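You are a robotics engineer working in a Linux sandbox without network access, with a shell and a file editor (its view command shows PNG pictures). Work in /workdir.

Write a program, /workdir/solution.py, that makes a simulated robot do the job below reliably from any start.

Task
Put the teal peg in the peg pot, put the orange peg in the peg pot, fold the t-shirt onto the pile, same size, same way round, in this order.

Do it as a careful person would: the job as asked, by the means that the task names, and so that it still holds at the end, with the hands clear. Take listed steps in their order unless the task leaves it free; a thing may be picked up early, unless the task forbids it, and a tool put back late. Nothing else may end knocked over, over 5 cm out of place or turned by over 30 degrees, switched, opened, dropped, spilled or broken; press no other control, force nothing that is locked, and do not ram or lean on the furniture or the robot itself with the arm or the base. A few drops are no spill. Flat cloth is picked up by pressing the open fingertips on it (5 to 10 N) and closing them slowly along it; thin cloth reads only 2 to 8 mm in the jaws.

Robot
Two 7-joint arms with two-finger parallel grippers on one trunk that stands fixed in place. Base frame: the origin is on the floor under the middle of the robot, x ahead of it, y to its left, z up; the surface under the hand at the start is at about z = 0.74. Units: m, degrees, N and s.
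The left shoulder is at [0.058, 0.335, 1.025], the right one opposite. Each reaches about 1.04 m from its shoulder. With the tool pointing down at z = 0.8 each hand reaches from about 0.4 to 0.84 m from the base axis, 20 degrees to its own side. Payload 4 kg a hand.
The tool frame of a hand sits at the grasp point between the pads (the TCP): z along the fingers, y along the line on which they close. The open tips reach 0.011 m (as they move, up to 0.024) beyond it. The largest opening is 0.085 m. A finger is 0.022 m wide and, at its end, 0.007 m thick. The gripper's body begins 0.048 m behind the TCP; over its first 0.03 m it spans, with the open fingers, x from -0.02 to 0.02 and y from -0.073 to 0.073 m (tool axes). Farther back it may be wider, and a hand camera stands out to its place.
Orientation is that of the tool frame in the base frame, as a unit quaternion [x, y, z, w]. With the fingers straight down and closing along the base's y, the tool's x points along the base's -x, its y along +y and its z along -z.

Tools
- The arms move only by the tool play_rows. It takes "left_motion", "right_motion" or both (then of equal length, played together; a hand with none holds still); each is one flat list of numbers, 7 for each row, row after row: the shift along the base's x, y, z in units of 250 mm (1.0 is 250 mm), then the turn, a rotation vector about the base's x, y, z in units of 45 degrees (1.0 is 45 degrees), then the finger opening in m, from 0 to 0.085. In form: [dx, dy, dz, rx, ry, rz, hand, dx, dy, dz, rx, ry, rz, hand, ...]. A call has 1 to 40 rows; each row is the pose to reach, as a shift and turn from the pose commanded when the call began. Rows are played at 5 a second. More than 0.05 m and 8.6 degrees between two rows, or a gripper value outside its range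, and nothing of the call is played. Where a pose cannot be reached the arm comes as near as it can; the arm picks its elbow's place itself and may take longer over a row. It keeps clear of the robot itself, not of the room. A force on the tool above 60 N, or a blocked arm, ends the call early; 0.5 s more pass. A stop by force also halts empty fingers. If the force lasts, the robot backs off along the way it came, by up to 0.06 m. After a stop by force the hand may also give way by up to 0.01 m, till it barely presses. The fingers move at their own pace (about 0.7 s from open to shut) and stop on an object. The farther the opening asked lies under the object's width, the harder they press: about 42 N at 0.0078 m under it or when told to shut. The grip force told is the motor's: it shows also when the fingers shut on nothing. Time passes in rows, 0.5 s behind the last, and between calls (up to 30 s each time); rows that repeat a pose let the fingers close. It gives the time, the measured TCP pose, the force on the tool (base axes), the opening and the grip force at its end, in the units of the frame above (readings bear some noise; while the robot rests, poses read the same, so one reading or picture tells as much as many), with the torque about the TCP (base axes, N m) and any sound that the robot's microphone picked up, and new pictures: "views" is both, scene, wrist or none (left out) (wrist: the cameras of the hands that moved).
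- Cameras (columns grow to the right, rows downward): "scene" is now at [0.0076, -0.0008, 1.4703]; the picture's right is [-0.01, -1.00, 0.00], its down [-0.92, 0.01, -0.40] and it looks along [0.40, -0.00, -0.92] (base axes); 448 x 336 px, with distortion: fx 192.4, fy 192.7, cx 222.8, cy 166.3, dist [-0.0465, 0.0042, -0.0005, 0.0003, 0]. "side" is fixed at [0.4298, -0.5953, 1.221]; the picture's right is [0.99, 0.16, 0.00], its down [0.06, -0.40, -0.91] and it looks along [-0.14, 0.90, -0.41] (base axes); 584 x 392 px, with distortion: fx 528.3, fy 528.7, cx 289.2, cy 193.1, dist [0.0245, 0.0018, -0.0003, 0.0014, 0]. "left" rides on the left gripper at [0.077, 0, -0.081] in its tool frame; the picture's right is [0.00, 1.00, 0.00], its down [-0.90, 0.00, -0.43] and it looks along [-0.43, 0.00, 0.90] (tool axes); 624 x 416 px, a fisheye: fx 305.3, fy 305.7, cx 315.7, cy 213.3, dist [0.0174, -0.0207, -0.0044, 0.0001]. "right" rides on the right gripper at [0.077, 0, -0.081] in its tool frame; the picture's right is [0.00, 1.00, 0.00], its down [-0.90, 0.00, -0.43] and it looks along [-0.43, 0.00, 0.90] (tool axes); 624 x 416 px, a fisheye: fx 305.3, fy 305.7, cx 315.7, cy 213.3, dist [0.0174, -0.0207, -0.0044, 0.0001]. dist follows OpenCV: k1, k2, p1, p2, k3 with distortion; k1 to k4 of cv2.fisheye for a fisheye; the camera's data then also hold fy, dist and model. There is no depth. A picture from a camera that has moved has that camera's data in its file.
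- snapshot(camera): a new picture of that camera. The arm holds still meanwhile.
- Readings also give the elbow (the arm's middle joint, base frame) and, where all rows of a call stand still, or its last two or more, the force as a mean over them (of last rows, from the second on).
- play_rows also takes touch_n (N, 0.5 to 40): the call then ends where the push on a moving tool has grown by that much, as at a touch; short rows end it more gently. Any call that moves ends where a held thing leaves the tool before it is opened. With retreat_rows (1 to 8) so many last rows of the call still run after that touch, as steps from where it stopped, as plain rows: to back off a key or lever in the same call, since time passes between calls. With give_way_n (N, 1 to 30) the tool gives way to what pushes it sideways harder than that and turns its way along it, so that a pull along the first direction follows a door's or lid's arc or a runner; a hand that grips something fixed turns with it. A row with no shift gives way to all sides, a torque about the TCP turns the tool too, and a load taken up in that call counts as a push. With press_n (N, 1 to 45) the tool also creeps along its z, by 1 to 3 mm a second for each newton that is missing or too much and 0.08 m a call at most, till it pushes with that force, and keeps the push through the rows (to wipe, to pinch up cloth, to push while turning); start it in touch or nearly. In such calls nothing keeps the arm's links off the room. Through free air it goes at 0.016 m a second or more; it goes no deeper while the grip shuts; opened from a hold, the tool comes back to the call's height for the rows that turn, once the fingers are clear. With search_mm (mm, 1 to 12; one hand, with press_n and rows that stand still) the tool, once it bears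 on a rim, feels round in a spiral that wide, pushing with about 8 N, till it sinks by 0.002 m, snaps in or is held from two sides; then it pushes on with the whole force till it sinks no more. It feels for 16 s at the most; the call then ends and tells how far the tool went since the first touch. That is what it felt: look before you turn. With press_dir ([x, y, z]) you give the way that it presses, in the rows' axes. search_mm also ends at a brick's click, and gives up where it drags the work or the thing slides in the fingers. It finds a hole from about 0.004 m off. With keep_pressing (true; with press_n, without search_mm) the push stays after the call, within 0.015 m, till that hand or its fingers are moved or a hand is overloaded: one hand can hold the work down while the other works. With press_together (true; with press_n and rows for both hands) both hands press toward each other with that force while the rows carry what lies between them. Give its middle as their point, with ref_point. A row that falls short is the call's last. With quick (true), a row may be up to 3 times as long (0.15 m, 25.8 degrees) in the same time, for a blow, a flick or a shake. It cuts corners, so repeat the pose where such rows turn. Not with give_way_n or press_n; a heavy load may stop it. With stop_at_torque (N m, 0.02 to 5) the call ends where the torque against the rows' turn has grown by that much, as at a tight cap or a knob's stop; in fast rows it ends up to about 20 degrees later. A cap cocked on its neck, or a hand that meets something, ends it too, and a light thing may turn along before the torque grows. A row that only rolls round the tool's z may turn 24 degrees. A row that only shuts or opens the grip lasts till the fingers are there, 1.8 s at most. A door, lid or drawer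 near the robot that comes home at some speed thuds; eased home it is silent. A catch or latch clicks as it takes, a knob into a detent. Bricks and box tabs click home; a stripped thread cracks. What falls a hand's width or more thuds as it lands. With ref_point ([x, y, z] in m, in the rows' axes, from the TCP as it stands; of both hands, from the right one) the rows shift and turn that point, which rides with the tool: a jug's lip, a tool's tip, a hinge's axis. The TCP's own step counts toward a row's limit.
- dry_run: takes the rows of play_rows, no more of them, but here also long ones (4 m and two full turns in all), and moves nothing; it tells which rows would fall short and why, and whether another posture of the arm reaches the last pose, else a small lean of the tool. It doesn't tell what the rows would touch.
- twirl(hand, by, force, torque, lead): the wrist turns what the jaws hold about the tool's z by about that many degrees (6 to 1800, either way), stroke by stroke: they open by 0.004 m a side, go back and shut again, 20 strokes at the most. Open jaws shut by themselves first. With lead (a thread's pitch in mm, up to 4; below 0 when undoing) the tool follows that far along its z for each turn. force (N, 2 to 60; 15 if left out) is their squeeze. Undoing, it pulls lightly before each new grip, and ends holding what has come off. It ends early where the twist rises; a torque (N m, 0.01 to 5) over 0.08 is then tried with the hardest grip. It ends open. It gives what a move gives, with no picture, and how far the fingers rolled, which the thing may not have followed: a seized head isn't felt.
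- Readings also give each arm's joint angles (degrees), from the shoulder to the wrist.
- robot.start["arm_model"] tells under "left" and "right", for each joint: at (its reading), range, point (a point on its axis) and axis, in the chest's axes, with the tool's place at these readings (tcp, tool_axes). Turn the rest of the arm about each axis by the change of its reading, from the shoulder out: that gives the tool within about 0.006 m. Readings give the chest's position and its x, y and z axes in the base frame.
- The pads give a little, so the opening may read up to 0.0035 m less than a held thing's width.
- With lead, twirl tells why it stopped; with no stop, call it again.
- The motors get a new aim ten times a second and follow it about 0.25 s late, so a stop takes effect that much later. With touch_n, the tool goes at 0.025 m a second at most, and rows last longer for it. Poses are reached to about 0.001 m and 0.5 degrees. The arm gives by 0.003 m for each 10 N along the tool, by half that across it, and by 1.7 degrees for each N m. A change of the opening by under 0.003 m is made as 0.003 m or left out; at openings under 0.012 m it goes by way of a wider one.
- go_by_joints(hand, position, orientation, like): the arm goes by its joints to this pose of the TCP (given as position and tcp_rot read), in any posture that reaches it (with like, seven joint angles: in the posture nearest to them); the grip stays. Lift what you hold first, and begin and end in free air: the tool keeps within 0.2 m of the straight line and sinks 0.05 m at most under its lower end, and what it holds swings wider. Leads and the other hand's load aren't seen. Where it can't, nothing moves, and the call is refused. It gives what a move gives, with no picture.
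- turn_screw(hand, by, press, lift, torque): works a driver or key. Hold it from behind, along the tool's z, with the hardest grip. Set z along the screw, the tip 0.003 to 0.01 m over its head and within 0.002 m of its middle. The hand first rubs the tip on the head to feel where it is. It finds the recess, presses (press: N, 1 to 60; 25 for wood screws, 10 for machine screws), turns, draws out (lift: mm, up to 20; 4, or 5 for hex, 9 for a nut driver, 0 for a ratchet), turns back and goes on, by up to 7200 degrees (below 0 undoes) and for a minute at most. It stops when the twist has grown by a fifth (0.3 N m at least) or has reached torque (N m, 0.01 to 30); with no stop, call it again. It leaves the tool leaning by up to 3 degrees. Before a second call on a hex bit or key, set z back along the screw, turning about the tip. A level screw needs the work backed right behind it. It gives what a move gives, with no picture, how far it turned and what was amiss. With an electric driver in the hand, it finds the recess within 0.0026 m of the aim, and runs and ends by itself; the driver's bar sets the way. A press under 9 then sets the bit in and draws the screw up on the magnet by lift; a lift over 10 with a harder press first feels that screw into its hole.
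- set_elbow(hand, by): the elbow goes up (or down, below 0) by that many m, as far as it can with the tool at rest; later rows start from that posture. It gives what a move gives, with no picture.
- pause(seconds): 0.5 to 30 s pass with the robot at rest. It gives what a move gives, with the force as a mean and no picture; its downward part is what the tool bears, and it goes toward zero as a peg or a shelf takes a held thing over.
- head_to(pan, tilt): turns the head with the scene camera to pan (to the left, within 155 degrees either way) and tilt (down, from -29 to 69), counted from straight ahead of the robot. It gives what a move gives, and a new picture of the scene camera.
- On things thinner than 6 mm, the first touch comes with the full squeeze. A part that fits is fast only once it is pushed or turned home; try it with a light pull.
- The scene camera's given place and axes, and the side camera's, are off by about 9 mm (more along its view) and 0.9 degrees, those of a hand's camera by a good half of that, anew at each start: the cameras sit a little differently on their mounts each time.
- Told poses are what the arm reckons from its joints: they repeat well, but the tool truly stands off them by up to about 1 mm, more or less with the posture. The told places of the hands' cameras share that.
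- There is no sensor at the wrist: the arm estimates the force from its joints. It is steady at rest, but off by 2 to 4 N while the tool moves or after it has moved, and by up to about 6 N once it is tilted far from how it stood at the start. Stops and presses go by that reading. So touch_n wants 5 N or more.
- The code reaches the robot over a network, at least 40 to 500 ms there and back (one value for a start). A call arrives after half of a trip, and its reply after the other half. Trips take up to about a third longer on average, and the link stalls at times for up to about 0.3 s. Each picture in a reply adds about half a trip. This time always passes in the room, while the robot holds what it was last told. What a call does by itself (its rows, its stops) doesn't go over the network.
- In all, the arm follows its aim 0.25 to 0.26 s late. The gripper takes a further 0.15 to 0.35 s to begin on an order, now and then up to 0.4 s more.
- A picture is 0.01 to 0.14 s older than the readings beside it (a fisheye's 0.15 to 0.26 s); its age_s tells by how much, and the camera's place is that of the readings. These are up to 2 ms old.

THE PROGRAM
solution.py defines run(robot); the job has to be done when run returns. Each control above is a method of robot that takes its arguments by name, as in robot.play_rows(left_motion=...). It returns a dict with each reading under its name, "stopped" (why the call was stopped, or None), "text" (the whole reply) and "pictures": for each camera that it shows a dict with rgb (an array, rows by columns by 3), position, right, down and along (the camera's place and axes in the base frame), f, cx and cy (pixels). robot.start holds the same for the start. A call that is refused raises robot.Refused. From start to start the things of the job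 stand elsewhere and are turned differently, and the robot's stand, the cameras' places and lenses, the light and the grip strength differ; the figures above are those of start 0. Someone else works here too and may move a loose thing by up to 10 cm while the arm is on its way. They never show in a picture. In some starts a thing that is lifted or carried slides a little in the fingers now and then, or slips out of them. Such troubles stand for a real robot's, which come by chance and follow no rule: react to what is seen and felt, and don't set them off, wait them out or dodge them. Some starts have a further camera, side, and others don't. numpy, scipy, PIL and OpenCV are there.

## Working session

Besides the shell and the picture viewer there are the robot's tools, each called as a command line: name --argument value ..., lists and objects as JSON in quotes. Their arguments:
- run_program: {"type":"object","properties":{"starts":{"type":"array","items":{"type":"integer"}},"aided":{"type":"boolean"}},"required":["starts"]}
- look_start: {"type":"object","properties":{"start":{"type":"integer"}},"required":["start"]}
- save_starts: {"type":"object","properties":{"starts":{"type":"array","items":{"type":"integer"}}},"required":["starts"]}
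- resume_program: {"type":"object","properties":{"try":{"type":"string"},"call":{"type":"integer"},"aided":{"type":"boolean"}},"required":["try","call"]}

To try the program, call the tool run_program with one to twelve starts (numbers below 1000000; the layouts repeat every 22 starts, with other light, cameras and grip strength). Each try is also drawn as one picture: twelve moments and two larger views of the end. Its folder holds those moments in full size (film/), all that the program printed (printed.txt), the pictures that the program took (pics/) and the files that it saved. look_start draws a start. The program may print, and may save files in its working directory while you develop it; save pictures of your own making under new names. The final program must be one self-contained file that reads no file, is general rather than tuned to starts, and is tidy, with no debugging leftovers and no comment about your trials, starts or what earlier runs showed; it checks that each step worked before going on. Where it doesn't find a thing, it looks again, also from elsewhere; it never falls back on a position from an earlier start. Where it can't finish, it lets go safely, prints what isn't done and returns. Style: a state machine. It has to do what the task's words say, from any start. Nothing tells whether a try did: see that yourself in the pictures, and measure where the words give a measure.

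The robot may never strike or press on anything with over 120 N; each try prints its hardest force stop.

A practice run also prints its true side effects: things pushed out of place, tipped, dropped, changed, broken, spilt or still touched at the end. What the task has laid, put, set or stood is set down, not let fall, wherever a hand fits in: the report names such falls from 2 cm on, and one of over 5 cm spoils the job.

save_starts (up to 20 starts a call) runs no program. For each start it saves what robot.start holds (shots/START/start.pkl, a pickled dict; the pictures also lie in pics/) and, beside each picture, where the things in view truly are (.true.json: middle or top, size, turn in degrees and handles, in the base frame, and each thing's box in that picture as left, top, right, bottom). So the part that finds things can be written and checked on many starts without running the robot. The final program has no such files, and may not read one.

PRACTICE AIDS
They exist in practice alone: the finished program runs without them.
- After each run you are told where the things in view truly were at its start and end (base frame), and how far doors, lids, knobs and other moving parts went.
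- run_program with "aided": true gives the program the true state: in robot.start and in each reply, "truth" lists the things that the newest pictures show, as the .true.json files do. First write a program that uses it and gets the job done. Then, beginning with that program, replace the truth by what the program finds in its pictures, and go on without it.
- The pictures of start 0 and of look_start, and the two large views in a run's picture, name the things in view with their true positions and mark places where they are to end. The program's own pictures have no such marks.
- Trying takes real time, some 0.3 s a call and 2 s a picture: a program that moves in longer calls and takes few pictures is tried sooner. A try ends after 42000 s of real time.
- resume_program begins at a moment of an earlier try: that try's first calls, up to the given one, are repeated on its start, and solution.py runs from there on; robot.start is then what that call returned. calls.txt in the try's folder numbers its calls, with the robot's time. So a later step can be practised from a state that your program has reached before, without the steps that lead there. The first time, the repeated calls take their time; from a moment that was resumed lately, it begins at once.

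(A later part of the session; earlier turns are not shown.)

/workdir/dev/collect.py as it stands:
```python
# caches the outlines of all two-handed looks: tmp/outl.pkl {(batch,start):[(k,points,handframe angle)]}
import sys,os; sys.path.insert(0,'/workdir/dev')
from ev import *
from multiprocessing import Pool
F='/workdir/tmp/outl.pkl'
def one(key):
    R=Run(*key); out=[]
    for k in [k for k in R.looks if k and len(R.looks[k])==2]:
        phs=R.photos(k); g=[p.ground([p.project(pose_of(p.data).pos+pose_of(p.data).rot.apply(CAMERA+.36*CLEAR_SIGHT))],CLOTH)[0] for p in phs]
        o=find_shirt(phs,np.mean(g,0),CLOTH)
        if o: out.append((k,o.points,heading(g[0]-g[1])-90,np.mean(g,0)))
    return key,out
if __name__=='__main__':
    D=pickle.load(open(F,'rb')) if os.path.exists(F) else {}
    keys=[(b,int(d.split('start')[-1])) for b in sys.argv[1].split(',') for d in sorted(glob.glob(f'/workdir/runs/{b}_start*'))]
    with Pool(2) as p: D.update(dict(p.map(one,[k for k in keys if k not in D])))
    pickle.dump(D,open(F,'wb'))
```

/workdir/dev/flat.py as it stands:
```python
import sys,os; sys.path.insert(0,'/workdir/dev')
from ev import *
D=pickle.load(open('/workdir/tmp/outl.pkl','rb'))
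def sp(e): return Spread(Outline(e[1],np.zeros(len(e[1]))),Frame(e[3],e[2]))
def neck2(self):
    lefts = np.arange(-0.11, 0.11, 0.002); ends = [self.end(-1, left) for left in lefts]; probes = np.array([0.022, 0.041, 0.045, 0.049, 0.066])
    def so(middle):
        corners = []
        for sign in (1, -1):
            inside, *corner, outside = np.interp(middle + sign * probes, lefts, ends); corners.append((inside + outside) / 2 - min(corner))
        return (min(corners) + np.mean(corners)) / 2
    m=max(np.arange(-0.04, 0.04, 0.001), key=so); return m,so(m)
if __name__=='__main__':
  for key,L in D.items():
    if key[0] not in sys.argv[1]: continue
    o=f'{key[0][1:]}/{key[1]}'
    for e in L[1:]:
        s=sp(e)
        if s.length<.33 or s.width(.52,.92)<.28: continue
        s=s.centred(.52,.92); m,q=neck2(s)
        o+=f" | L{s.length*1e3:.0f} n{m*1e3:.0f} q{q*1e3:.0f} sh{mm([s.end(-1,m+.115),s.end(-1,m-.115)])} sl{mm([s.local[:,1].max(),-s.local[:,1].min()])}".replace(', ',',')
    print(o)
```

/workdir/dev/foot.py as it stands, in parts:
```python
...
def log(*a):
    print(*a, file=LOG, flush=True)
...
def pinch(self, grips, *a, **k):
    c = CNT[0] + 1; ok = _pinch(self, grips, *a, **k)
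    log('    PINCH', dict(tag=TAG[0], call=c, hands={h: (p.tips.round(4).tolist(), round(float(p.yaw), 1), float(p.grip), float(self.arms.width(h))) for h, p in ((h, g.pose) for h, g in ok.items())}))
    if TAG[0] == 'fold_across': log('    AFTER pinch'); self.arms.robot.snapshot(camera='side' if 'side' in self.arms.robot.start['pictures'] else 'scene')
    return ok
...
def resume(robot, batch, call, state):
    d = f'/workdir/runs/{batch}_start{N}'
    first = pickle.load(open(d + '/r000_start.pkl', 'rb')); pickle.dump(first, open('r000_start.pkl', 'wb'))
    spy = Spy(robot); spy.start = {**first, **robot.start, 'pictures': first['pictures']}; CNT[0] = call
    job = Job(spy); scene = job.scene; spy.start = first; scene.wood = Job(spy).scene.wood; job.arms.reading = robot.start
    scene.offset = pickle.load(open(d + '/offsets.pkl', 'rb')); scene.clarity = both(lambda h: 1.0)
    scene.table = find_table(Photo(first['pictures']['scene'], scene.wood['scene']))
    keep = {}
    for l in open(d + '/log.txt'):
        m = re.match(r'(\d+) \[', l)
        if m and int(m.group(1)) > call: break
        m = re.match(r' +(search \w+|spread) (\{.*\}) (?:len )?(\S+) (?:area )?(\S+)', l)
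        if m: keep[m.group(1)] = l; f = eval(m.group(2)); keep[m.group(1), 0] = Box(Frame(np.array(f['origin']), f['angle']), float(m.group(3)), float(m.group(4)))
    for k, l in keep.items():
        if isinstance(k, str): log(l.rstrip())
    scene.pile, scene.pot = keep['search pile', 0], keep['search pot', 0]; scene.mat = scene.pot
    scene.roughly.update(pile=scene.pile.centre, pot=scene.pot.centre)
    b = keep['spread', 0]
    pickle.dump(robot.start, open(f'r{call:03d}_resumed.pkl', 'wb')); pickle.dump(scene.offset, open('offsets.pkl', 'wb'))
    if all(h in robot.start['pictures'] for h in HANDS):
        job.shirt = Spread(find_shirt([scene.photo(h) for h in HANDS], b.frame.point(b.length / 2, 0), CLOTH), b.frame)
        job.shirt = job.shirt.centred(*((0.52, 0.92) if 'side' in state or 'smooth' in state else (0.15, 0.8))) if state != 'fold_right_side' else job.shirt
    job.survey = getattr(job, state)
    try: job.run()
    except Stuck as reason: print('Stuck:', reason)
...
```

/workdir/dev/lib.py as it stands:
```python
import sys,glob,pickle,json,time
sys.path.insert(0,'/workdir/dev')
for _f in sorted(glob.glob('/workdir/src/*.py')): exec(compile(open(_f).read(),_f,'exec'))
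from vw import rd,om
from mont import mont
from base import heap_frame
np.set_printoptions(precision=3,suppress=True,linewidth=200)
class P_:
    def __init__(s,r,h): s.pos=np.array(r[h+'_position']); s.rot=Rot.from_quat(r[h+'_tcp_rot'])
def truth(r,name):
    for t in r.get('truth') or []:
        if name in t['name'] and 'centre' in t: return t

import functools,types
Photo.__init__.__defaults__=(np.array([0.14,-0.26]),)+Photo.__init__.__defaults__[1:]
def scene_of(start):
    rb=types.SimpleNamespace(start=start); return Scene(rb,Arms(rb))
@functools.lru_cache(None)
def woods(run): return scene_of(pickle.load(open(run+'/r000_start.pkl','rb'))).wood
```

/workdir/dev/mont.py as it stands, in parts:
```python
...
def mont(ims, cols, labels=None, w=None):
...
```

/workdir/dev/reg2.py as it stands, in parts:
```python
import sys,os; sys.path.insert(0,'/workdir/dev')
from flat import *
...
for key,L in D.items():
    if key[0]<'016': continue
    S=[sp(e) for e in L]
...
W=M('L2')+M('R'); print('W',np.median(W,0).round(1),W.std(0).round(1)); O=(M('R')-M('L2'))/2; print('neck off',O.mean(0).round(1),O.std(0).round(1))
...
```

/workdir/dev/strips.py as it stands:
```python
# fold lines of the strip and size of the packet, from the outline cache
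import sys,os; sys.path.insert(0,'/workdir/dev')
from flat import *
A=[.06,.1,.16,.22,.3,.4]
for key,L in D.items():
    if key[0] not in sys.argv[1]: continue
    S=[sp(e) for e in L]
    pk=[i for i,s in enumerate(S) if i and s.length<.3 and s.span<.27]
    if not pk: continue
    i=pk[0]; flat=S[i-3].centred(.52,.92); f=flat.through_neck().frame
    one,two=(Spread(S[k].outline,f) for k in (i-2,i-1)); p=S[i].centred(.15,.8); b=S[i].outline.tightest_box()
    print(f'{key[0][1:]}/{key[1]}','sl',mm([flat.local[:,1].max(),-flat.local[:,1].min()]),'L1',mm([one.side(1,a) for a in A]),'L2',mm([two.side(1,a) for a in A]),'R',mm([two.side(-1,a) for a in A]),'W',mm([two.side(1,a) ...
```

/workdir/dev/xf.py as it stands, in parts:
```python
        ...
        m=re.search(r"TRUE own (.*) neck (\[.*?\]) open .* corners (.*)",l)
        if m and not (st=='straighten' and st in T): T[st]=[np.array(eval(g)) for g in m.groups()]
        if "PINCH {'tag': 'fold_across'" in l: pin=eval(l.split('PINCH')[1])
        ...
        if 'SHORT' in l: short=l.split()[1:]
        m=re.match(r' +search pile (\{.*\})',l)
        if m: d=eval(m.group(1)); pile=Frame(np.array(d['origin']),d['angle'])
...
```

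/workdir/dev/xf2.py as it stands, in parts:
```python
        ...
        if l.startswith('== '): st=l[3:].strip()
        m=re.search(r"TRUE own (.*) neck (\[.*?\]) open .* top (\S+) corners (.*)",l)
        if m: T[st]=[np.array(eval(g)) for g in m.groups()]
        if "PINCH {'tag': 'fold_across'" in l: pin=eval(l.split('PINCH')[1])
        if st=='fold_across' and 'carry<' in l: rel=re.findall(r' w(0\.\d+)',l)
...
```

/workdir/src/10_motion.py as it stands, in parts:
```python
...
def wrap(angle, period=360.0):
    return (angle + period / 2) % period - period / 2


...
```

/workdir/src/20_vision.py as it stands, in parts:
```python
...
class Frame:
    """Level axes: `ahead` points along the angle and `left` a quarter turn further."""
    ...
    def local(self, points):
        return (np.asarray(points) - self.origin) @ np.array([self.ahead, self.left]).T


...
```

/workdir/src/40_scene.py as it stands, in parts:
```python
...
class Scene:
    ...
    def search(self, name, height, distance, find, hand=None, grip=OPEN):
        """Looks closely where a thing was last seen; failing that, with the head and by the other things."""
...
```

run_program --starts '[440,442,443,447,449,450,452,453,455,457,460,461]' --aided true

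```text
start 440: the program ran to its end; ended at 317 s after 104 calls; force stops 0; side effects: none; picture: runs/029_start440/film.png
truly, at the start (base frame, m): teal peg middle [0.343, 0.136, 0.748], turned -1.0 degrees; peg pot top [0.522, 0.25, 0.75], turned -118.0 degrees; orange peg middle [0.369, 0.228, 0.752], turned -71.0 degrees; yellow t-shirt middle [0.351, -0.04, 0.775], its own corners (two of the hem, then the upper outer ends) [[0.305, -0.037, 0.743], [0.344, -0.051, 0.741], [0.383, -0.119, 0.741], [0.351, 0.065, 0.741]], the middle of its top edge [0.406, -0.036, 0.746], 21% lying open; peg pot middle [0.522, 0.25, 0.766], turned -118.0 degrees; peg mat middle [0.465, 0.281, 0.743], turned -118.0 degrees
truly, at the end (base frame, m): teal peg middle [0.532, 0.267, 0.758], turned -28.0 degrees; peg pot top [0.522, 0.25, 0.75], turned -118.0 degrees; orange peg middle [0.513, 0.233, 0.758], turned -30.0 degrees; yellow t-shirt middle [0.366, -0.469, 0.807], its own corners (two of the hem, then the upper outer ends) [[0.448, -0.419, 0.807], [0.462, -0.451, 0.806], [0.361, -0.436, 0.799], [0.378, -0.513, 0.807]], the middle of its top edge [0.466, -0.421, 0.804], 24% lying open; folded blue t-shirt middle [0.377, -0.467, 0.78], turned -70.0 degrees; folded green t-shirt middle [0.386, -0.458, 0.759], turned -72.0 degrees; clothes board middle [0.38, -0.461, 0.744], turned -71.0 degrees; peg mat middle [0.465, 0.281, 0.743], turned -118.0 degrees; peg pot middle [0.522, 0.25, 0.766], turned -118.0 degrees

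start 442: the program ran to its end; ended at 346 s after 108 calls; force stops 0; side effects: none; picture: runs/029_start442/film.png
truly, at the start (base frame, m): teal peg middle [0.346, 0.082, 0.748], turned 167.0 degrees; peg pot top [0.616, 0.165, 0.75], turned -85.0 degrees; orange peg middle [0.478, 0.106, 0.754], turned -52.0 degrees; yellow t-shirt middle [0.473, -0.146, 0.775], its own corners (two of the hem, then the upper outer ends) [[0.427, -0.145, 0.743], [0.466, -0.157, 0.741], [0.507, -0.224, 0.741], [0.468, -0.042, 0.741]], the middle of its top edge [0.527, -0.139, 0.746], 20% lying open; peg mat middle [0.552, 0.159, 0.743], turned -85.0 degrees; peg pot middle [0.616, 0.165, 0.766], turned -85.0 degrees; folded blue t-shirt middle [0.499, -0.565, 0.78], turned -111.0 degrees; folded green t-shirt middle [0.508, -0.562, 0.759], turned -113.0 degrees; clothes board middle [0.506, -0.563, 0.744], turned -112.0 degrees
truly, at the end (base frame, m): teal peg middle [0.616, 0.184, 0.758], turned -174.0 degrees; peg pot top [0.617, 0.165, 0.75], turned -85.0 degrees; orange peg middle [0.622, 0.143, 0.758], turned 4.0 degrees; yellow t-shirt middle [0.489, -0.565, 0.807], its own corners (two of the hem, then the upper outer ends) [[0.561, -0.574, 0.797], [0.552, -0.61, 0.803], [0.456, -0.589, 0.801], [0.503, -0.58, 0.809]], the middle of its top edge [0.591, -0.602, 0.792], 25% lying open; folded blue t-shirt middle [0.499, -0.565, 0.78], turned -111.0 degrees; folded green t-shirt middle [0.508, -0.562, 0.759], turned -113.0 degrees; clothes board middle [0.506, -0.563, 0.744], turned -112.0 degrees

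start 443: the program ran to its end; ended at 367 s after 110 calls; force stops 0; side effects: none; picture: runs/029_start443/film.png
truly, at the start (base frame, m): teal peg middle [0.359, 0.001, 0.754], turned 110.0 degrees; peg pot top [0.52, 0.089, 0.75], turned -85.0 degrees; orange peg middle [0.418, 0.08, 0.754], turned -91.0 degrees; yellow t-shirt middle [0.365, -0.263, 0.775], its own corners (two of the hem, then the upper outer ends) [[0.319, -0.264, 0.743], [0.359, -0.275, 0.741], [0.404, -0.339, 0.741], [0.355, -0.159, 0.741]], the middle of its top edge [0.419, -0.254, 0.746], 20% lying open; peg pot middle [0.52, 0.089, 0.766], turned -85.0 degrees; peg mat middle [0.455, 0.083, 0.743], turned -85.0 degrees; folded blue t-shirt middle [0.35, -0.618, 0.78], turned -89.0 degrees
truly, at the end (base frame, m): teal peg middle [0.52, 0.114, 0.758], turned -174.0 degrees; peg pot top [0.519, 0.095, 0.75], turned -85.0 degrees; orange peg middle [0.521, 0.074, 0.758], turned 5.0 degrees; yellow t-shirt middle [0.339, -0.621, 0.806], its own corners (two of the hem, then the upper outer ends) [[0.432, -0.597, 0.804], [0.428, -0.63, 0.801], [0.345, -0.585, 0.806], [0.35, -0.639, 0.811]], the middle of its top edge [0.443, -0.618, 0.797], 23% lying open; folded blue t-shirt middle [0.35, -0.618, 0.78], turned -89.0 degrees; folded green t-shirt middle [0.36, -0.614, 0.759], turned -92.0 degrees; clothes board middle [0.355, -0.613, 0.744], turned -90.0 degrees

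start 447: the program ran to its end; ended at 380 s after 120 calls; force stops 0; side effects: none; picture: runs/029_start447/film.png
truly, at the start (base frame, m): teal peg middle [0.393, 0.145, 0.752], turned 154.0 degrees; peg pot top [0.599, 0.168, 0.75], turned -86.0 degrees; orange peg middle [0.467, 0.083, 0.754], turned -76.0 degrees; yellow t-shirt middle [0.451, -0.126, 0.775], its own corners (two of the hem, then the upper outer ends) [[0.405, -0.124, 0.743], [0.445, -0.137, 0.741], [0.485, -0.204, 0.741], [0.449, -0.021, 0.741]], the middle of its top edge [0.506, -0.12, 0.746], 20% lying open; peg mat middle [0.534, 0.164, 0.743], turned -86.0 degrees; peg pot middle [0.599, 0.168, 0.766], turned -86.0 degrees
truly, at the end (base frame, m): teal peg middle [0.601, 0.188, 0.758], turned -175.0 degrees; peg pot top [0.599, 0.168, 0.75], turned -86.0 degrees; orange peg middle [0.602, 0.146, 0.758], turned 4.0 degrees; yellow t-shirt middle [0.54, -0.561, 0.81], its own corners (two of the hem, then the upper outer ends) [[0.633, -0.583, 0.8], [0.611, -0.608, 0.799], [0.511, -0.592, 0.812], [0.528, -0.549, 0.809]], the middle of its top edge [0.638, -0.599, 0.793], 22% lying open; folded blue t-shirt middle [0.544, -0.567, 0.78], turned -116.0 degrees; folded green t-shirt middle [0.553, -0.563, 0.759], turned -118.0 degrees; clothes board middle [0.551, -0.565, 0.744], turned -117.0 degrees

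start 449: the program ran to its end; ended at 351 s after 110 calls; force stops 0; side effects: none; picture: runs/029_start449/film.png
truly, at the start (base frame, m): teal peg middle [0.589, 0.119, 0.754], turned -25.0 degrees; peg pot top [0.718, 0.106, 0.75], turned -87.0 degrees; orange peg middle [0.456, 0.129, 0.748], turned -166.0 degrees; yellow t-shirt middle [0.685, -0.176, 0.775], its own corners (two of the hem, then the upper outer ends) [[0.64, -0.189, 0.743], [0.682, -0.189, 0.741], [0.742, -0.239, 0.741], [0.648, -0.078, 0.741]], the middle of its top edge [0.735, -0.153, 0.746], 21% lying open; peg mat middle [0.653, 0.102, 0.743], turned -87.0 degrees
truly, at the end (base frame, m): teal peg middle [0.717, 0.125, 0.758], turned 3.0 degrees; peg pot top [0.718, 0.106, 0.75], turned -87.0 degrees; orange peg middle [0.721, 0.086, 0.758], turned -177.0 degrees; yellow t-shirt middle [0.641, -0.549, 0.809], its own corners (two of the hem, then the upper outer ends) [[0.711, -0.532, 0.792], [0.746, -0.57, 0.794], [0.623, -0.545, 0.797], [0.656, -0.586, 0.803]], the middle of its top edge [0.741, -0.531, 0.803], 22% lying open; folded blue t-shirt middle [0.651, -0.544, 0.78], turned -82.0 degrees; folded green t-shirt middle [0.663, -0.533, 0.759], turned -84.0 degrees; clothes board middle [0.656, -0.539, 0.744], turned -83.0 degrees

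start 450: the program ran to its end; ended at 356 s after 110 calls; force stops 0; side effects: none; picture: runs/029_start450/film.png
truly, at the start (base frame, m): teal peg middle [0.47, 0.166, 0.748], turned -97.0 degrees; peg pot top [0.722, 0.18, 0.75], turned -93.0 degrees; orange peg middle [0.6, 0.158, 0.754], turned -3.0 degrees; yellow t-shirt middle [0.631, -0.176, 0.775], its own corners (two of the hem, then the upper outer ends) [[0.589, -0.194, 0.743], [0.63, -0.189, 0.741], [0.695, -0.233, 0.741], [0.584, -0.083, 0.741]], the middle of its top edge [0.679, -0.148, 0.746], 21% lying open; peg mat middle [0.657, 0.184, 0.743], turned -93.0 degrees; peg pot middle [0.722, 0.18, 0.766], turned -93.0 degrees
truly, at the end (base frame, m): teal peg middle [0.724, 0.201, 0.758], turned 176.0 degrees; peg pot top [0.723, 0.18, 0.75], turned -93.0 degrees; orange peg middle [0.724, 0.163, 0.758], turned -1.0 degrees; yellow t-shirt middle [0.58, -0.539, 0.805], its own corners (two of the hem, then the upper outer ends) [[0.641, -0.495, 0.799], [0.657, -0.521, 0.801], [0.567, -0.499, 0.803], [0.6, -0.548, 0.801]], the middle of its top edge [0.671, -0.477, 0.792], 25% lying open; folded blue t-shirt middle [0.592, -0.532, 0.78], turned -63.0 degrees; folded green t-shirt middle [0.599, -0.527, 0.759], turned -66.0 degrees; clothes board middle [0.595, -0.526, 0.744], turned -64.0 degrees

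start 452: the program ran to its end; ended at 353 s after 117 calls; force stops 0; side effects: none; picture: runs/029_start452/film.png
truly, at the start (base frame, m): teal peg middle [0.521, 0.165, 0.751], turned 37.0 degrees; peg pot top [0.741, 0.161, 0.75], turned -107.0 degrees; orange peg middle [0.607, 0.12, 0.753], turned 81.0 degrees; yellow t-shirt middle [0.653, -0.033, 0.775], its own corners (two of the hem, then the upper outer ends) [[0.607, -0.036, 0.743], [0.648, -0.045, 0.741], [0.695, -0.108, 0.741], [0.639, 0.07, 0.741]], the middle of its top edge [0.707, -0.022, 0.746], 21% lying open; peg mat middle [0.679, 0.18, 0.743], turned -107.0 degrees
truly, at the end (base frame, m): teal peg middle [0.748, 0.183, 0.758], turned -15.0 degrees; peg pot top [0.741, 0.161, 0.75], turned -107.0 degrees; orange peg middle [0.736, 0.145, 0.758], turned -16.0 degrees; yellow t-shirt middle [0.775, -0.529, 0.804], its own corners (two of the hem, then the upper outer ends) [[0.85, -0.481, 0.799], [0.865, -0.539, 0.798], [0.776, -0.483, 0.799], [0.779, -0.562, 0.803]], the middle of its top edge [0.888, -0.529, 0.792], 26% lying open

start 453: the program ran to its end; ended at 307 s after 110 calls; force stops 0; side effects: none; picture: runs/029_start453/film.png
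truly, at the start (base frame, m): teal peg middle [0.409, 0.132, 0.748], turned -31.0 degrees; peg pot top [0.687, 0.137, 0.75], turned -113.0 degrees; orange peg middle [0.56, 0.107, 0.754], turned 95.0 degrees; yellow t-shirt middle [0.539, -0.116, 0.775], its own corners (two of the hem, then the upper outer ends) [[0.496, -0.132, 0.743], [0.537, -0.129, 0.741], [0.6, -0.176, 0.741], [0.496, -0.021, 0.741]], the middle of its top edge [0.588, -0.09, 0.746], 21% lying open; peg mat middle [0.627, 0.162, 0.743], turned -113.0 degrees; peg pot middle [0.687, 0.137, 0.766], turned -113.0 degrees
truly, at the end (base frame, m): teal peg middle [0.696, 0.153, 0.758], turned -24.0 degrees; peg pot top [0.687, 0.136, 0.75], turned -113.0 degrees; orange peg middle [0.68, 0.118, 0.758], turned 158.0 degrees; yellow t-shirt middle [0.544, -0.482, 0.806], its own corners (two of the hem, then the upper outer ends) [[0.637, -0.458, 0.797], [0.646, -0.494, 0.795], [0.542, -0.504, 0.799], [0.533, -0.477, 0.809]], the middle of its top edge [0.648, -0.462, 0.795], 24% lying open; folded blue t-shirt middle [0.558, -0.483, 0.78], turned -80.0 degrees; folded green t-shirt middle [0.569, -0.471, 0.759], turned -83.0 degrees; clothes board middle [0.562, -0.478, 0.744], turned -82.0 degrees

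start 455: the program ran to its end; ended at 30 s after 12 calls; force stops 0; side effects: none; picture: runs/029_start455/film.png
truly, at the start (base frame, m): teal peg middle [0.536, -0.003, 0.752], turned 127.0 degrees; peg pot top [0.654, 0.086, 0.75], turned -100.0 degrees; orange peg middle [0.557, 0.093, 0.754], turned -91.0 degrees; yellow t-shirt middle [0.609, -0.232, 0.775], its own corners (two of the hem, then the upper outer ends) [[0.566, -0.248, 0.743], [0.607, -0.245, 0.741], [0.67, -0.292, 0.741], [0.566, -0.137, 0.741]], the middle of its top edge [0.658, -0.206, 0.746], 21% lying open; peg mat middle [0.594, 0.096, 0.743], turned -85.0 degrees; peg pot middle [0.654, 0.086, 0.766], turned -100.0 degrees; folded blue t-shirt middle [0.623, -0.58, 0.78], turned -62.0 degrees; folded green t-shirt middle [0.629, -0.576, 0.759], turned -64.0 degrees; clothes board middle [0.625, -0.574, 0.744], turned -63.0 degrees
truly, at the end (base frame, m): teal peg middle [0.536, -0.003, 0.752], turned 127.0 degrees; peg pot top [0.654, 0.086, 0.75], turned -100.0 degrees; orange peg middle [0.557, 0.093, 0.754], turned -91.0 degrees; yellow t-shirt middle [0.609, -0.232, 0.775], its own corners (two of the hem, then the upper outer ends) [[0.566, -0.248, 0.743], [0.607, -0.245, 0.741], [0.67, -0.292, 0.741], [0.566, -0.137, 0.741]], the middle of its top edge [0.658, -0.206, 0.746], 21% lying open; folded blue t-shirt middle [0.623, -0.58, 0.78], turned -62.0 degrees; folded green t-shirt middle [0.629, -0.576, 0.759], turned -64.0 degrees; clothes board middle [0.625, -0.574, 0.744], turned -63.0 degrees
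Giving up: the pile can't be found
Not done: the teal peg isn't in the pot
Not done: the orange peg isn't in the pot
Not done: the t-shirt isn't folded neatly on the pile

start 457: the program ran to its end; ended at 330 s after 108 calls; force stops 0; side effects: none; picture: runs/029_start457/film.png
truly, at the start (base frame, m): teal peg middle [0.53, 0.059, 0.752], turned -96.0 degrees; peg pot top [0.71, 0.115, 0.75], turned -103.0 degrees; orange peg middle [0.623, 0.146, 0.754], turned 54.0 degrees; yellow t-shirt middle [0.582, -0.125, 0.775], its own corners (two of the hem, then the upper outer ends) [[0.536, -0.116, 0.743], [0.573, -0.135, 0.741], [0.602, -0.208, 0.741], [0.595, -0.022, 0.741]], the middle of its top edge [0.637, -0.129, 0.746], 21% lying open; peg mat middle [0.646, 0.129, 0.743], turned -103.0 degrees; peg pot middle [0.71, 0.115, 0.766], turned -103.0 degrees
truly, at the end (base frame, m): teal peg middle [0.715, 0.136, 0.758], turned 166.0 degrees; peg pot top [0.71, 0.115, 0.75], turned -103.0 degrees; orange peg middle [0.707, 0.093, 0.758], turned -13.0 degrees; yellow t-shirt middle [0.668, -0.559, 0.806], its own corners (two of the hem, then the upper outer ends) [[0.747, -0.497, 0.8], [0.745, -0.549, 0.804], [0.65, -0.567, 0.802], [0.687, -0.587, 0.808]], the middle of its top edge [0.774, -0.522, 0.792], 24% lying open; folded blue t-shirt middle [0.682, -0.555, 0.78], turned -71.0 degrees

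start 460: the program ran to its end; ended at 326 s after 117 calls; force stops 0; side effects: none; picture: runs/029_start460/film.png
truly, at the start (base frame, m): teal peg middle [0.593, 0.146, 0.754], turned 137.0 degrees; peg pot top [0.725, 0.173, 0.75], turned -106.0 degrees; orange peg middle [0.455, 0.146, 0.748], turned -58.0 degrees; yellow t-shirt middle [0.625, -0.208, 0.775], its own corners (two of the hem, then the upper outer ends) [[0.581, -0.22, 0.743], [0.622, -0.221, 0.741], [0.681, -0.273, 0.741], [0.591, -0.11, 0.741]], the middle of its top edge [0.676, -0.186, 0.747], 20% lying open; peg mat middle [0.662, 0.191, 0.743], turned -106.0 degrees; peg pot middle [0.725, 0.173, 0.766], turned -106.0 degrees
truly, at the end (base frame, m): teal peg middle [0.733, 0.191, 0.758], turned 165.0 degrees; peg pot top [0.725, 0.173, 0.75], turned -106.0 degrees; orange peg middle [0.719, 0.152, 0.758], turned -19.0 degrees; yellow t-shirt middle [0.681, -0.528, 0.807], its own corners (two of the hem, then the upper outer ends) [[0.778, -0.52, 0.797], [0.765, -0.568, 0.8], [0.677, -0.511, 0.799], [0.677, -0.484, 0.808]], the middle of its top edge [0.787, -0.552, 0.795], 24% lying open; folded blue t-shirt middle [0.698, -0.53, 0.78], turned -106.0 degrees

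start 461: the program ran to its end; ended at 335 s after 113 calls; force stops 0; side effects: none; picture: runs/029_start461/film.png
truly, at the start (base frame, m): teal peg middle [0.519, 0.437, 0.748], turned -60.0 degrees; peg pot top [0.712, 0.611, 0.75], turned -83.0 degrees; orange peg middle [0.624, 0.519, 0.753], turned -47.0 degrees; yellow t-shirt middle [0.648, 0.234, 0.775], its own corners (two of the hem, then the upper outer ends) [[0.603, 0.224, 0.743], [0.644, 0.222, 0.741], [0.701, 0.167, 0.741], [0.618, 0.334, 0.741]], the middle of its top edge [0.7, 0.254, 0.746], 20% lying open; peg mat middle [0.647, 0.602, 0.743], turned -83.0 degrees; folded blue t-shirt middle [0.563, -0.138, 0.78], turned -61.0 degrees; peg pot middle [0.712, 0.611, 0.766], turned -83.0 degrees; folded green t-shirt middle [0.569, -0.133, 0.759], turned -64.0 degrees; clothes board middle [0.565, -0.131, 0.744], turned -62.0 degrees
truly, at the end (base frame, m): teal peg middle [0.713, 0.631, 0.758], turned -172.0 degrees; peg pot top [0.712, 0.611, 0.75], turned -83.0 degrees; orange peg middle [0.717, 0.593, 0.758], turned 8.0 degrees; yellow t-shirt middle [0.551, -0.148, 0.809], its own corners (two of the hem, then the upper outer ends) [[0.605, -0.101, 0.792], [0.631, -0.145, 0.794], [0.545, -0.129, 0.807], [0.592, -0.164, 0.819]], the middle of its top edge [0.633, -0.104, 0.792], 22% lying open; peg mat middle [0.647, 0.602, 0.743], turned -83.0 degrees
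```

```bash
cd /workdir && cut -c1-200 runs/029_start455/log.txt | grep -v TRUE; ls runs/029_start455 runs/029_start455/pics | tr '\n' ' '; python dev/ev.py 029 "[440,442,443,447,449,450,452,453,457,460,461]" 4
```

```text
{}
== survey
1 [+17] survey unwind<rest go_by_joints n0 t8.4  | l [0.35, 0.52, 1.06] F[2.0, 0.8, 1.0] w0.0853 j[-29, 5, 5, 98, 0, 76, 2] | r [0.464, -0.283, 1.041] F[-0.4, -0.1, 0.3] w0.0853 j[-41, 37, -84, 89, 37
2 [+28] survey unwind<rest go_by_joints n0 t16.0  | l [0.35, 0.52, 1.06] F[0.7, -0.4, 1.8] w0.0853 j[-29, 6, 5, 98, 0, 76, 2] | r [0.35, -0.52, 1.06] F[0.1, 0.4, 0.9] w0.0853 j[-36, 6, -2, 98, 0, 76, 
3 [+30] survey rest<overview play_rows n2 t17.0  | l [0.35, 0.521, 1.061] F[0.8, 0.2, 1.6] w0.0853 j[-29, 6, 5, 98, 0, 76, 1] | r [0.35, -0.52, 1.06] F[0.0, 0.3, 0.9] w0.0853 j[-36, 6, -2, 98, 0, 76, 
4 [+33] survey head_photo<overview head_to n0 t18.3  | l [0.35, 0.521, 1.061] F[0.8, 0.1, 1.7] w0.0853 j[-29, 6, 5, 98, 0, 76, 1] | r [0.35, -0.52, 1.06] F[0.2, 0.5, 1.0] w0.0853 j[-36, 6, -2, 98, 0, 
5 [+36] survey head_photo<overview head_to n0 t19.5  | l [0.35, 0.521, 1.061] F[0.8, 0.1, 1.7] w0.0853 j[-29, 6, 5, 98, 0, 76, 1] | r [0.35, -0.52, 1.06] F[0.1, 0.3, 1.0] w0.0853 j[-36, 6, -2, 98, 0, 
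6 [+39] survey head_photo<overview head_to n0 t21.2  | l [0.35, 0.521, 1.061] F[0.8, 0.2, 1.7] w0.0853 j[-29, 6, 5, 98, 0, 76, 1] | r [0.35, -0.52, 1.06] F[0.2, 0.2, 1.0] w0.0853 j[-36, 6, -2, 98, 0, 
7 [+42] survey head_photo<overview head_to n0 t23.3  | l [0.35, 0.521, 1.061] F[0.8, 0.1, 1.7] w0.0853 j[-29, 6, 5, 98, 0, 76, 1] | r [0.35, -0.52, 1.06] F[0.0, 0.3, 0.9] w0.0853 j[-36, 6, -2, 98, 0, 
    CAL right [0.0, 0.0, 0.0] 0.15
8 [+44] survey rest<overview play_rows n2 t24.4  | l [0.35, 0.521, 1.061] F[0.8, 0.1, 1.7] w0.0853 j[-29, 6, 5, 98, 0, 76, 1] | r [0.35, -0.52, 1.06] F[0.2, 0.4, 0.9] w0.0853 j[-36, 6, -2, 98, 0, 76, 
9 [+47] survey head_photo<overview head_to n0 t25.9  | l [0.35, 0.521, 1.061] F[0.7, 0.1, 1.7] w0.0853 j[-29, 6, 5, 98, 0, 76, 1] | r [0.35, -0.52, 1.06] F[0.1, 0.5, 1.0] w0.0853 j[-36, 6, -2, 98, 0, 
10 [+48] survey rest<overview play_rows n2 t27.0  | l [0.35, 0.521, 1.061] F[0.7, 0.1, 1.7] w0.0853 j[-29, 6, 5, 98, 0, 76, 1] | r [0.35, -0.52, 1.06] F[0.0, 0.3, 0.8] w0.0853 j[-36, 6, -2, 98, 0, 76,
11 [+51] survey head_photo<overview head_to n0 t28.4  | l [0.35, 0.521, 1.061] F[0.7, 0.1, 1.7] w0.0853 j[-29, 6, 5, 98, 0, 76, 1] | r [0.35, -0.52, 1.06] F[0.1, 0.3, 1.0] w0.0853 j[-36, 6, -2, 98, 0,
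12 [+52] survey rest<<module> play_rows n2 t29.5  | l [0.35, 0.521, 1.061] F[0.7, 0.1, 1.7] w0.0853 j[-29, 6, 5, 98, 0, 76, 1] | r [0.35, -0.52, 1.06] F[0.1, 0.5, 1.1] w0.0853 j[-36, 6, -2, 98, 0, 76,
runs/029_start455: calls.txt film film.png log.txt pics printed.txt r000_start.pkl r004_survey.pkl r005_survey.pkl r006_survey.pkl r007_survey.pkl r009_survey.pkl r011_survey.pkl solution.py  runs/029_start455/pics: 000_left.json 000_left.png 000_right.json 000_right.png 000_scene.json 000_scene.png 000_side.json 000_side.png 006_scene.json 006_scene.png 007_scene.json 007_scene.png 008_scene.json 008_scene.png 009_scene.json 009_scene.png 011_scene.json 011_scene.png 013_scene.json 013_scene.png 440 looks 6 pile [216, 180] size [220, 185] overhang back/collar [-2, 6] right/left [-5, 10] fill 0.87
442 looks 6 pile [219, 179] size [218, 188] overhang back/collar [-2, 2] right/left [7, 3] fill 0.88
443 looks 6 pile [216, 180] size [219, 180] overhang back/collar [2, 1] right/left [1, 0] fill 0.86
447 looks 8 pile [217, 179] size [212, 172] overhang back/collar [-6, 1] right/left [-10, 3] fill 0.76
449 looks 6 pile [217, 179] size [210, 181] overhang back/collar [-3, -4] right/left [-2, 4] fill 0.75
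450 looks 6 pile [217, 180] size [225, 184] overhang back/collar [3, 5] right/left [3, 1] fill 0.85
452 looks 6 pile [218, 179] size [226, 195] overhang back/collar [7, 1] right/left [23, -7] fill 0.82
452 looks 6 pile [218, 179] size [230, 187] overhang back/collar [8, 4] right/left [13, -4] fill 0.83
453 looks 6 pile [217, 179] size [214, 202] overhang back/collar [2, -6] right/left [6, 17] fill 0.86
457 looks 6 pile [217, 180] size [225, 183] overhang back/collar [6, 2] right/left [5, -2] fill 0.86
460 looks 6 pile [218, 179] size [215, 189] overhang back/collar [-1, -1] right/left [-12, 22] fill 0.81
460 looks 6 pile [218, 179] size [217, 194] overhang back/collar [2, -2] right/left [11, 4] fill 0.82
461 looks 6 pile [218, 181] size [212, 182] overhang back/collar [1, -7] right/left [2, 0] fill 0.83
```

View /workdir/tmp/a.png

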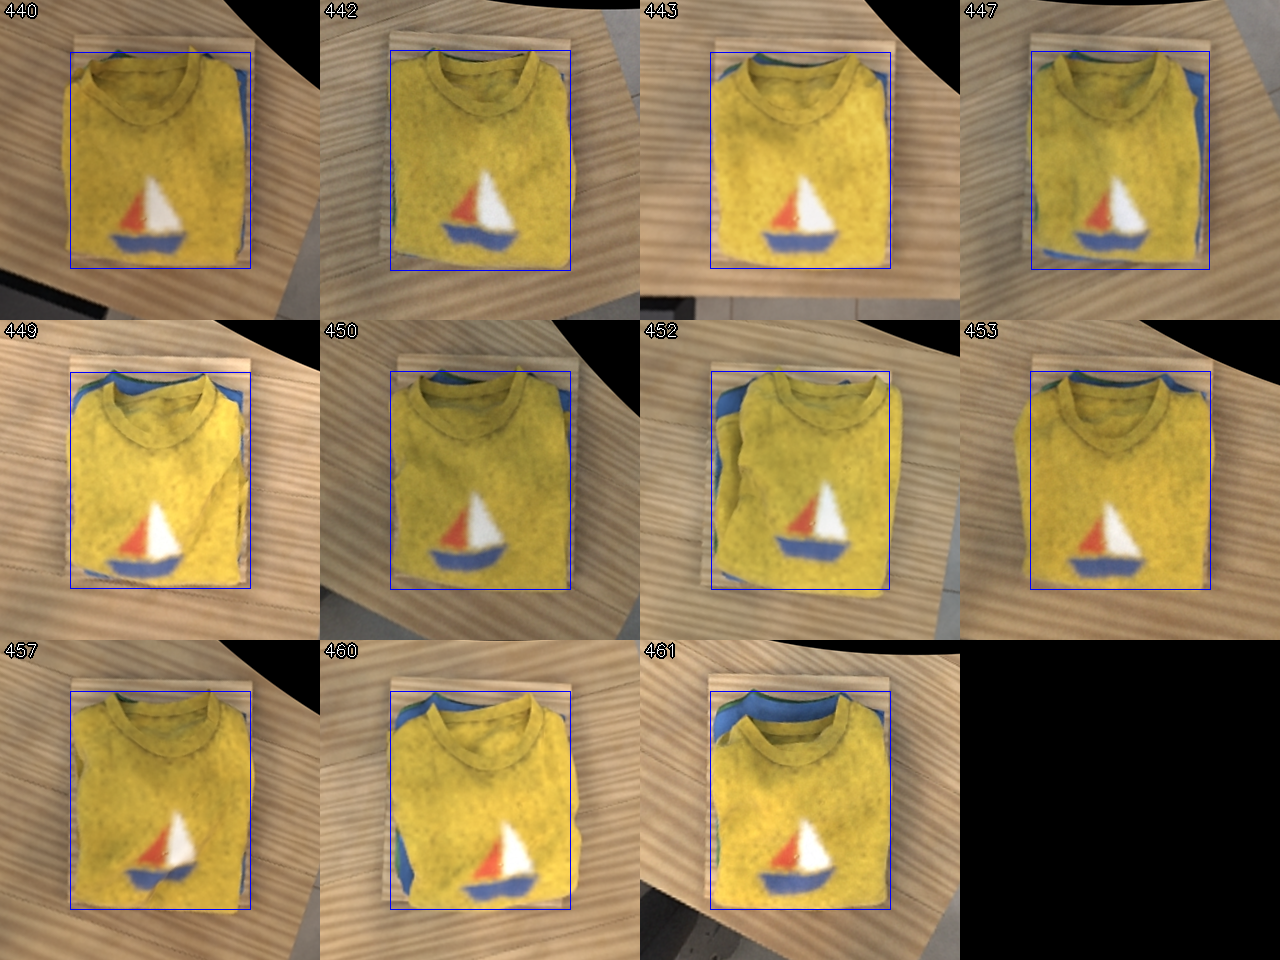

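```bash
cd /workdir && cat > dev/xf3.py <<'EOF'
import sys; sys.path.insert(0,'/workdir/dev')
from lib import *
import re
for f in sorted(glob.glob(f'/workdir/runs/{sys.argv[1]}_start*/log.txt')):
    st=None; T={}; pin=None; creep=0; short=None; pile=None; W={}
    for l in open(f):
        if l.startswith('== '): st=l[3:].strip()
        m=re.search(r"TRUE own (.*) neck (\[.*?\]) open .* top (\S+) corners (.*)",l)
        if m: T.setdefault(st,[]).append([np.array(eval(g)) for g in m.groups()])
        if "PINCH {'tag': 'fold_" in l:
            pin=eval(l.split('PINCH')[1]); W.setdefault(st,[]).extend(round(h[3]*1e3,1) for h in pin['hands'].values())
        if 'CREEP' in l: creep=float(l.split()[1])
        if 'SHORT' in l: short=l.split()[1:3]
        m=re.match(r' +search pile (\{.*\})',l)
        if m: d=eval(m.group(1)); pile=Frame(np.array(d['origin']),d['angle'])
    if 'straighten' not in T: continue
    n=int(f.split('start')[1].split('/')[0]); H=pin['hands']; ang=wrap(H['left'][1]-90,180)
    fr=Frame((np.array(H['left'][0][:2])+H['right'][0][:2])/2,ang); L=lambda p,fr=fr:fr.local(np.asarray(p)[...,:2])*1000
    a=T['fold_right_side'][-1]; b=T['fold_across'][-1]; c=T['straighten'][0]; hem=lambda t,fr=fr:L(t[0][:2],fr).mean(0)
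    I=lambda v:str(np.round(v).astype(int).tolist()).replace(' ','')
    print(n,'L%d'%(n%22),'hem',I(hem(a)[1]),'moved',*[I(hem(t)-hem(a)) for t in T['fold_across']],'| neck',I(L(a[1])[1]),*[I(L(t[1])) for t in T['fold_across'][1:]],'aside',round(-creep*1e3),'| pile neck',I(L(c[1],pile)),'hem',I(hem(c,pile)),'creep',I(L(c[1],pile)[1]-hem(c,pile)[1]-L(b[1])[1]+hem(b)[1]),*short,*W.values())
EOF
python dev/xf3.py 029; python dev/collect.py 029; sed -i "s/if key\[0\]<'016': continue/if key[0] not in sys.argv[1]: continue/" dev/reg2.py; python dev/reg2.py 029 | head -6; python dev/strips.py 029 | tr -d ',' | cut -c1-220
python - <<'EOF'
import sys; sys.path.insert(0,'/workdir/dev')
from lib import *
ims=[cv2.imread(f'/workdir/runs/029_start455/pics/{k}_scene.png') for k in ('000','006','007','008','009','011')]
cv2.imwrite('/workdir/tmp/a.png',mont(ims,3,list('012345')))
EOF
```

```text
440 L0 hem -2 moved [0,0] [0,1] [1,2] | neck 10 [366,9] [417,9] aside 0 | pile neck [100,11] hem [85,2] creep 0 0.0 20 [3.5, 2.1] [3.8, 2.4] [4.6, 4.6]
442 L2 hem -5 moved [-12,8] [-8,4] [-9,4] | neck 0 [370,-4] [422,3] aside 2 | pile neck [97,-3] hem [61,-5] creep -1 0.0 20 [2.9, 3.1] [1.9, 3.6] [6.5, 3.1]
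443 L3 hem 3 moved [0,0] [2,1] [2,0] | neck -8 [367,-9] [409,-3] aside 2 | pile neck [94,-1] hem [81,4] creep 1 0.0 20 [4.3, 1.9] [2.8, 3.1] [2.5, 3.1]
447 L7 hem 7 moved [0,0] [2,-1] [2,-2] | neck 4 [368,7] [424,7] aside 3 | pile neck [96,8] hem [80,5] creep 1 0.0 20 [4.9, 2.3] [3.2, 2.3] [3.6, 5.6]
449 L9 hem 0 moved [0,0] [9,0] [10,0] | neck 7 [356,18] [398,16] aside 7 | pile neck [91,3] hem [76,-15] creep 2 0.0 20 [2.4, 3.1] [2.4, 2.4] [4.3, 2.9]
450 L10 hem 1 moved [-1,0] [0,-1] [0,-2] | neck 10 [361,15] [422,22] aside 6 | pile neck [92,12] hem [59,-5] creep -5 0.0 20 [2.3, 2.1] [3.2, 2.3] [4.8, 5.3]
452 L12 hem 7 moved [0,-1] [4,-4] [5,-3] | neck 2 [367,1] [421,1] aside 0 | pile neck [98,-30] hem [73,-7] creep -21 0.04 30 [3.2, 2.0] [2.0, 2.4] [6.0, 6.0]
453 L13 hem -5 moved [0,0] [1,-5] [16,-7] | neck 1 [357,7] [422,1] aside 0 | pile neck [93,5] hem [84,-8] creep 0 0.0 20 [4.6, 2.8] [2.8, 2.4] [2.8, 3.2]
457 L17 hem 9 moved [0,0] [4,1] [7,2] | neck 9 [358,9] [424,23] aside 7 | pile neck [99,-1] hem [72,7] creep -20 0.004 30 [3.2, 4.5] [2.9, 4.5] [3.2, 4.5]
460 L20 hem 9 moved [0,0] [3,2] [5,2] | neck 12 [366,7] [418,6] aside -1 | pile neck [90,22] hem [75,21] creep 6 0.016 30 [3.6, 2.3] [2.3, 2.1] [2.3, 3.2]
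461 L21 hem -12 moved [0,0] [3,1] [4,2] | neck -1 [362,-10] [424,-2] aside 0 | pile neck [77,-7] hem [55,-16] creep 1 0.0 20 [2.9, 3.5] [3.5, 2.9] [2.9, 3.5]
11 [0.05, 0.08, 0.12, 0.16, 0.22, 0.3, 0.4]
L1 median [79.6 84.8 83.6 81.  83.6 82.2 74.6] sd [4.8 4.1 3.9 4.4 4.8 5.7 7.1] mad [ 3.8  4.   3.8  4.6  5.3  6.7 10.3]
L2 median [80.9 85.  83.7 82.2 86.3 89.3 91.8] sd [4.9 3.4 3.5 4.1 4.1 4.6 7.2] mad [5.5 2.3 1.1 4.7 4.9 5.7 5.8]
R median [84.7 86.6 86.1 85.5 82.  82.3 73. ] sd [ 5.2  4.9  3.8  4.1  4.8  6.8 10.1] mad [ 6.5  7.   3.8  5.6  6.   6.6 14.4]
W [165.8 175.2 171.6 167.7 167.6 169.8 166.5] [6.5 5.4 5.  4.9 5.4 6.3 6.4]
neck off [ 1.1  0.6  0.9  1.  -1.2 -3.6 -7.8] [3.9 3.2 2.6 3.3 3.6 4.9 8.2]
29/440 sl [242 225] L1 [80 84 78 77 82 77] L2 [79 83 79 78 82 81] R [92 91 88 88 88 85] W [171 174 167 166 170 166] pk [225 175 173 177]
29/442 sl [221 206] L1 [92 92 88 87 83 81] L2 [93 92 88 87 82 81] R [84 84 86 86 87 85] W [177 176 174 172 169 165] pk [230 184 178 183]
29/443 sl [197 223] L1 [90 93 91 91 90 82] L2 [90 93 93 93 93 91] R [86 88 83 82 84 84] W [176 181 176 175 177 175] pk [222 180 177 180]
29/447 sl [205 196] L1 [87 88 86 90 89 83] L2 [88 90 86 91 92 94] R [79 83 79 82 81 78] W [168 172 166 173 173 172] pk [228 173 172 173]
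29/449 sl [233 221] L1 [80 83 81 81 75 66] L2 [80 84 82 87 91 98] R [86 87 86 79 70 59] W [167 171 168 166 161 157] pk [227 183 175 182]
29/450 sl [220 245] L1 [84 85 84 86 86 75] L2 [84 87 86 90 93 96] R [91 92 93 90 86 73] W [175 180 178 180 179 169] pk [230 189 185 189]
29/452 sl [227 249] L1 [80 83 79 81 78 73] L2 [82 85 83 86 94 101] R [78 82 81 80 78 67] W [160 167 165 166 172 168] pk [225 180 178 180]
29/453 sl [208 207] L1 [86 85 82 84 81 74] L2 [86 84 81 83 82 77] R [95 94 90 92 91 90] W [181 178 172 175 173 168] pk [223 179 176 179]
29/457 sl [237 209] L1 [79 84 77 77 71 61] L2 [80 84 79 82 84 88] R [92 93 90 86 82 72] W [172 177 169 168 166 160] pk [229 176 172 175]
29/460 sl [190 215] L1 [81 79 78 78 75 65] L2 [83 82 81 84 87 92] R [82 84 82 78 71 63] W [165 166 163 162 159 155] pk [221 171 169 171]
29/461 sl [239 231] L1 [81 86 81 84 85 82] L2 [80 84 81 86 89 93] R [83 85 83 78 72 63] W [163 169 165 164 162 156] pk [236 179 176 179]
```

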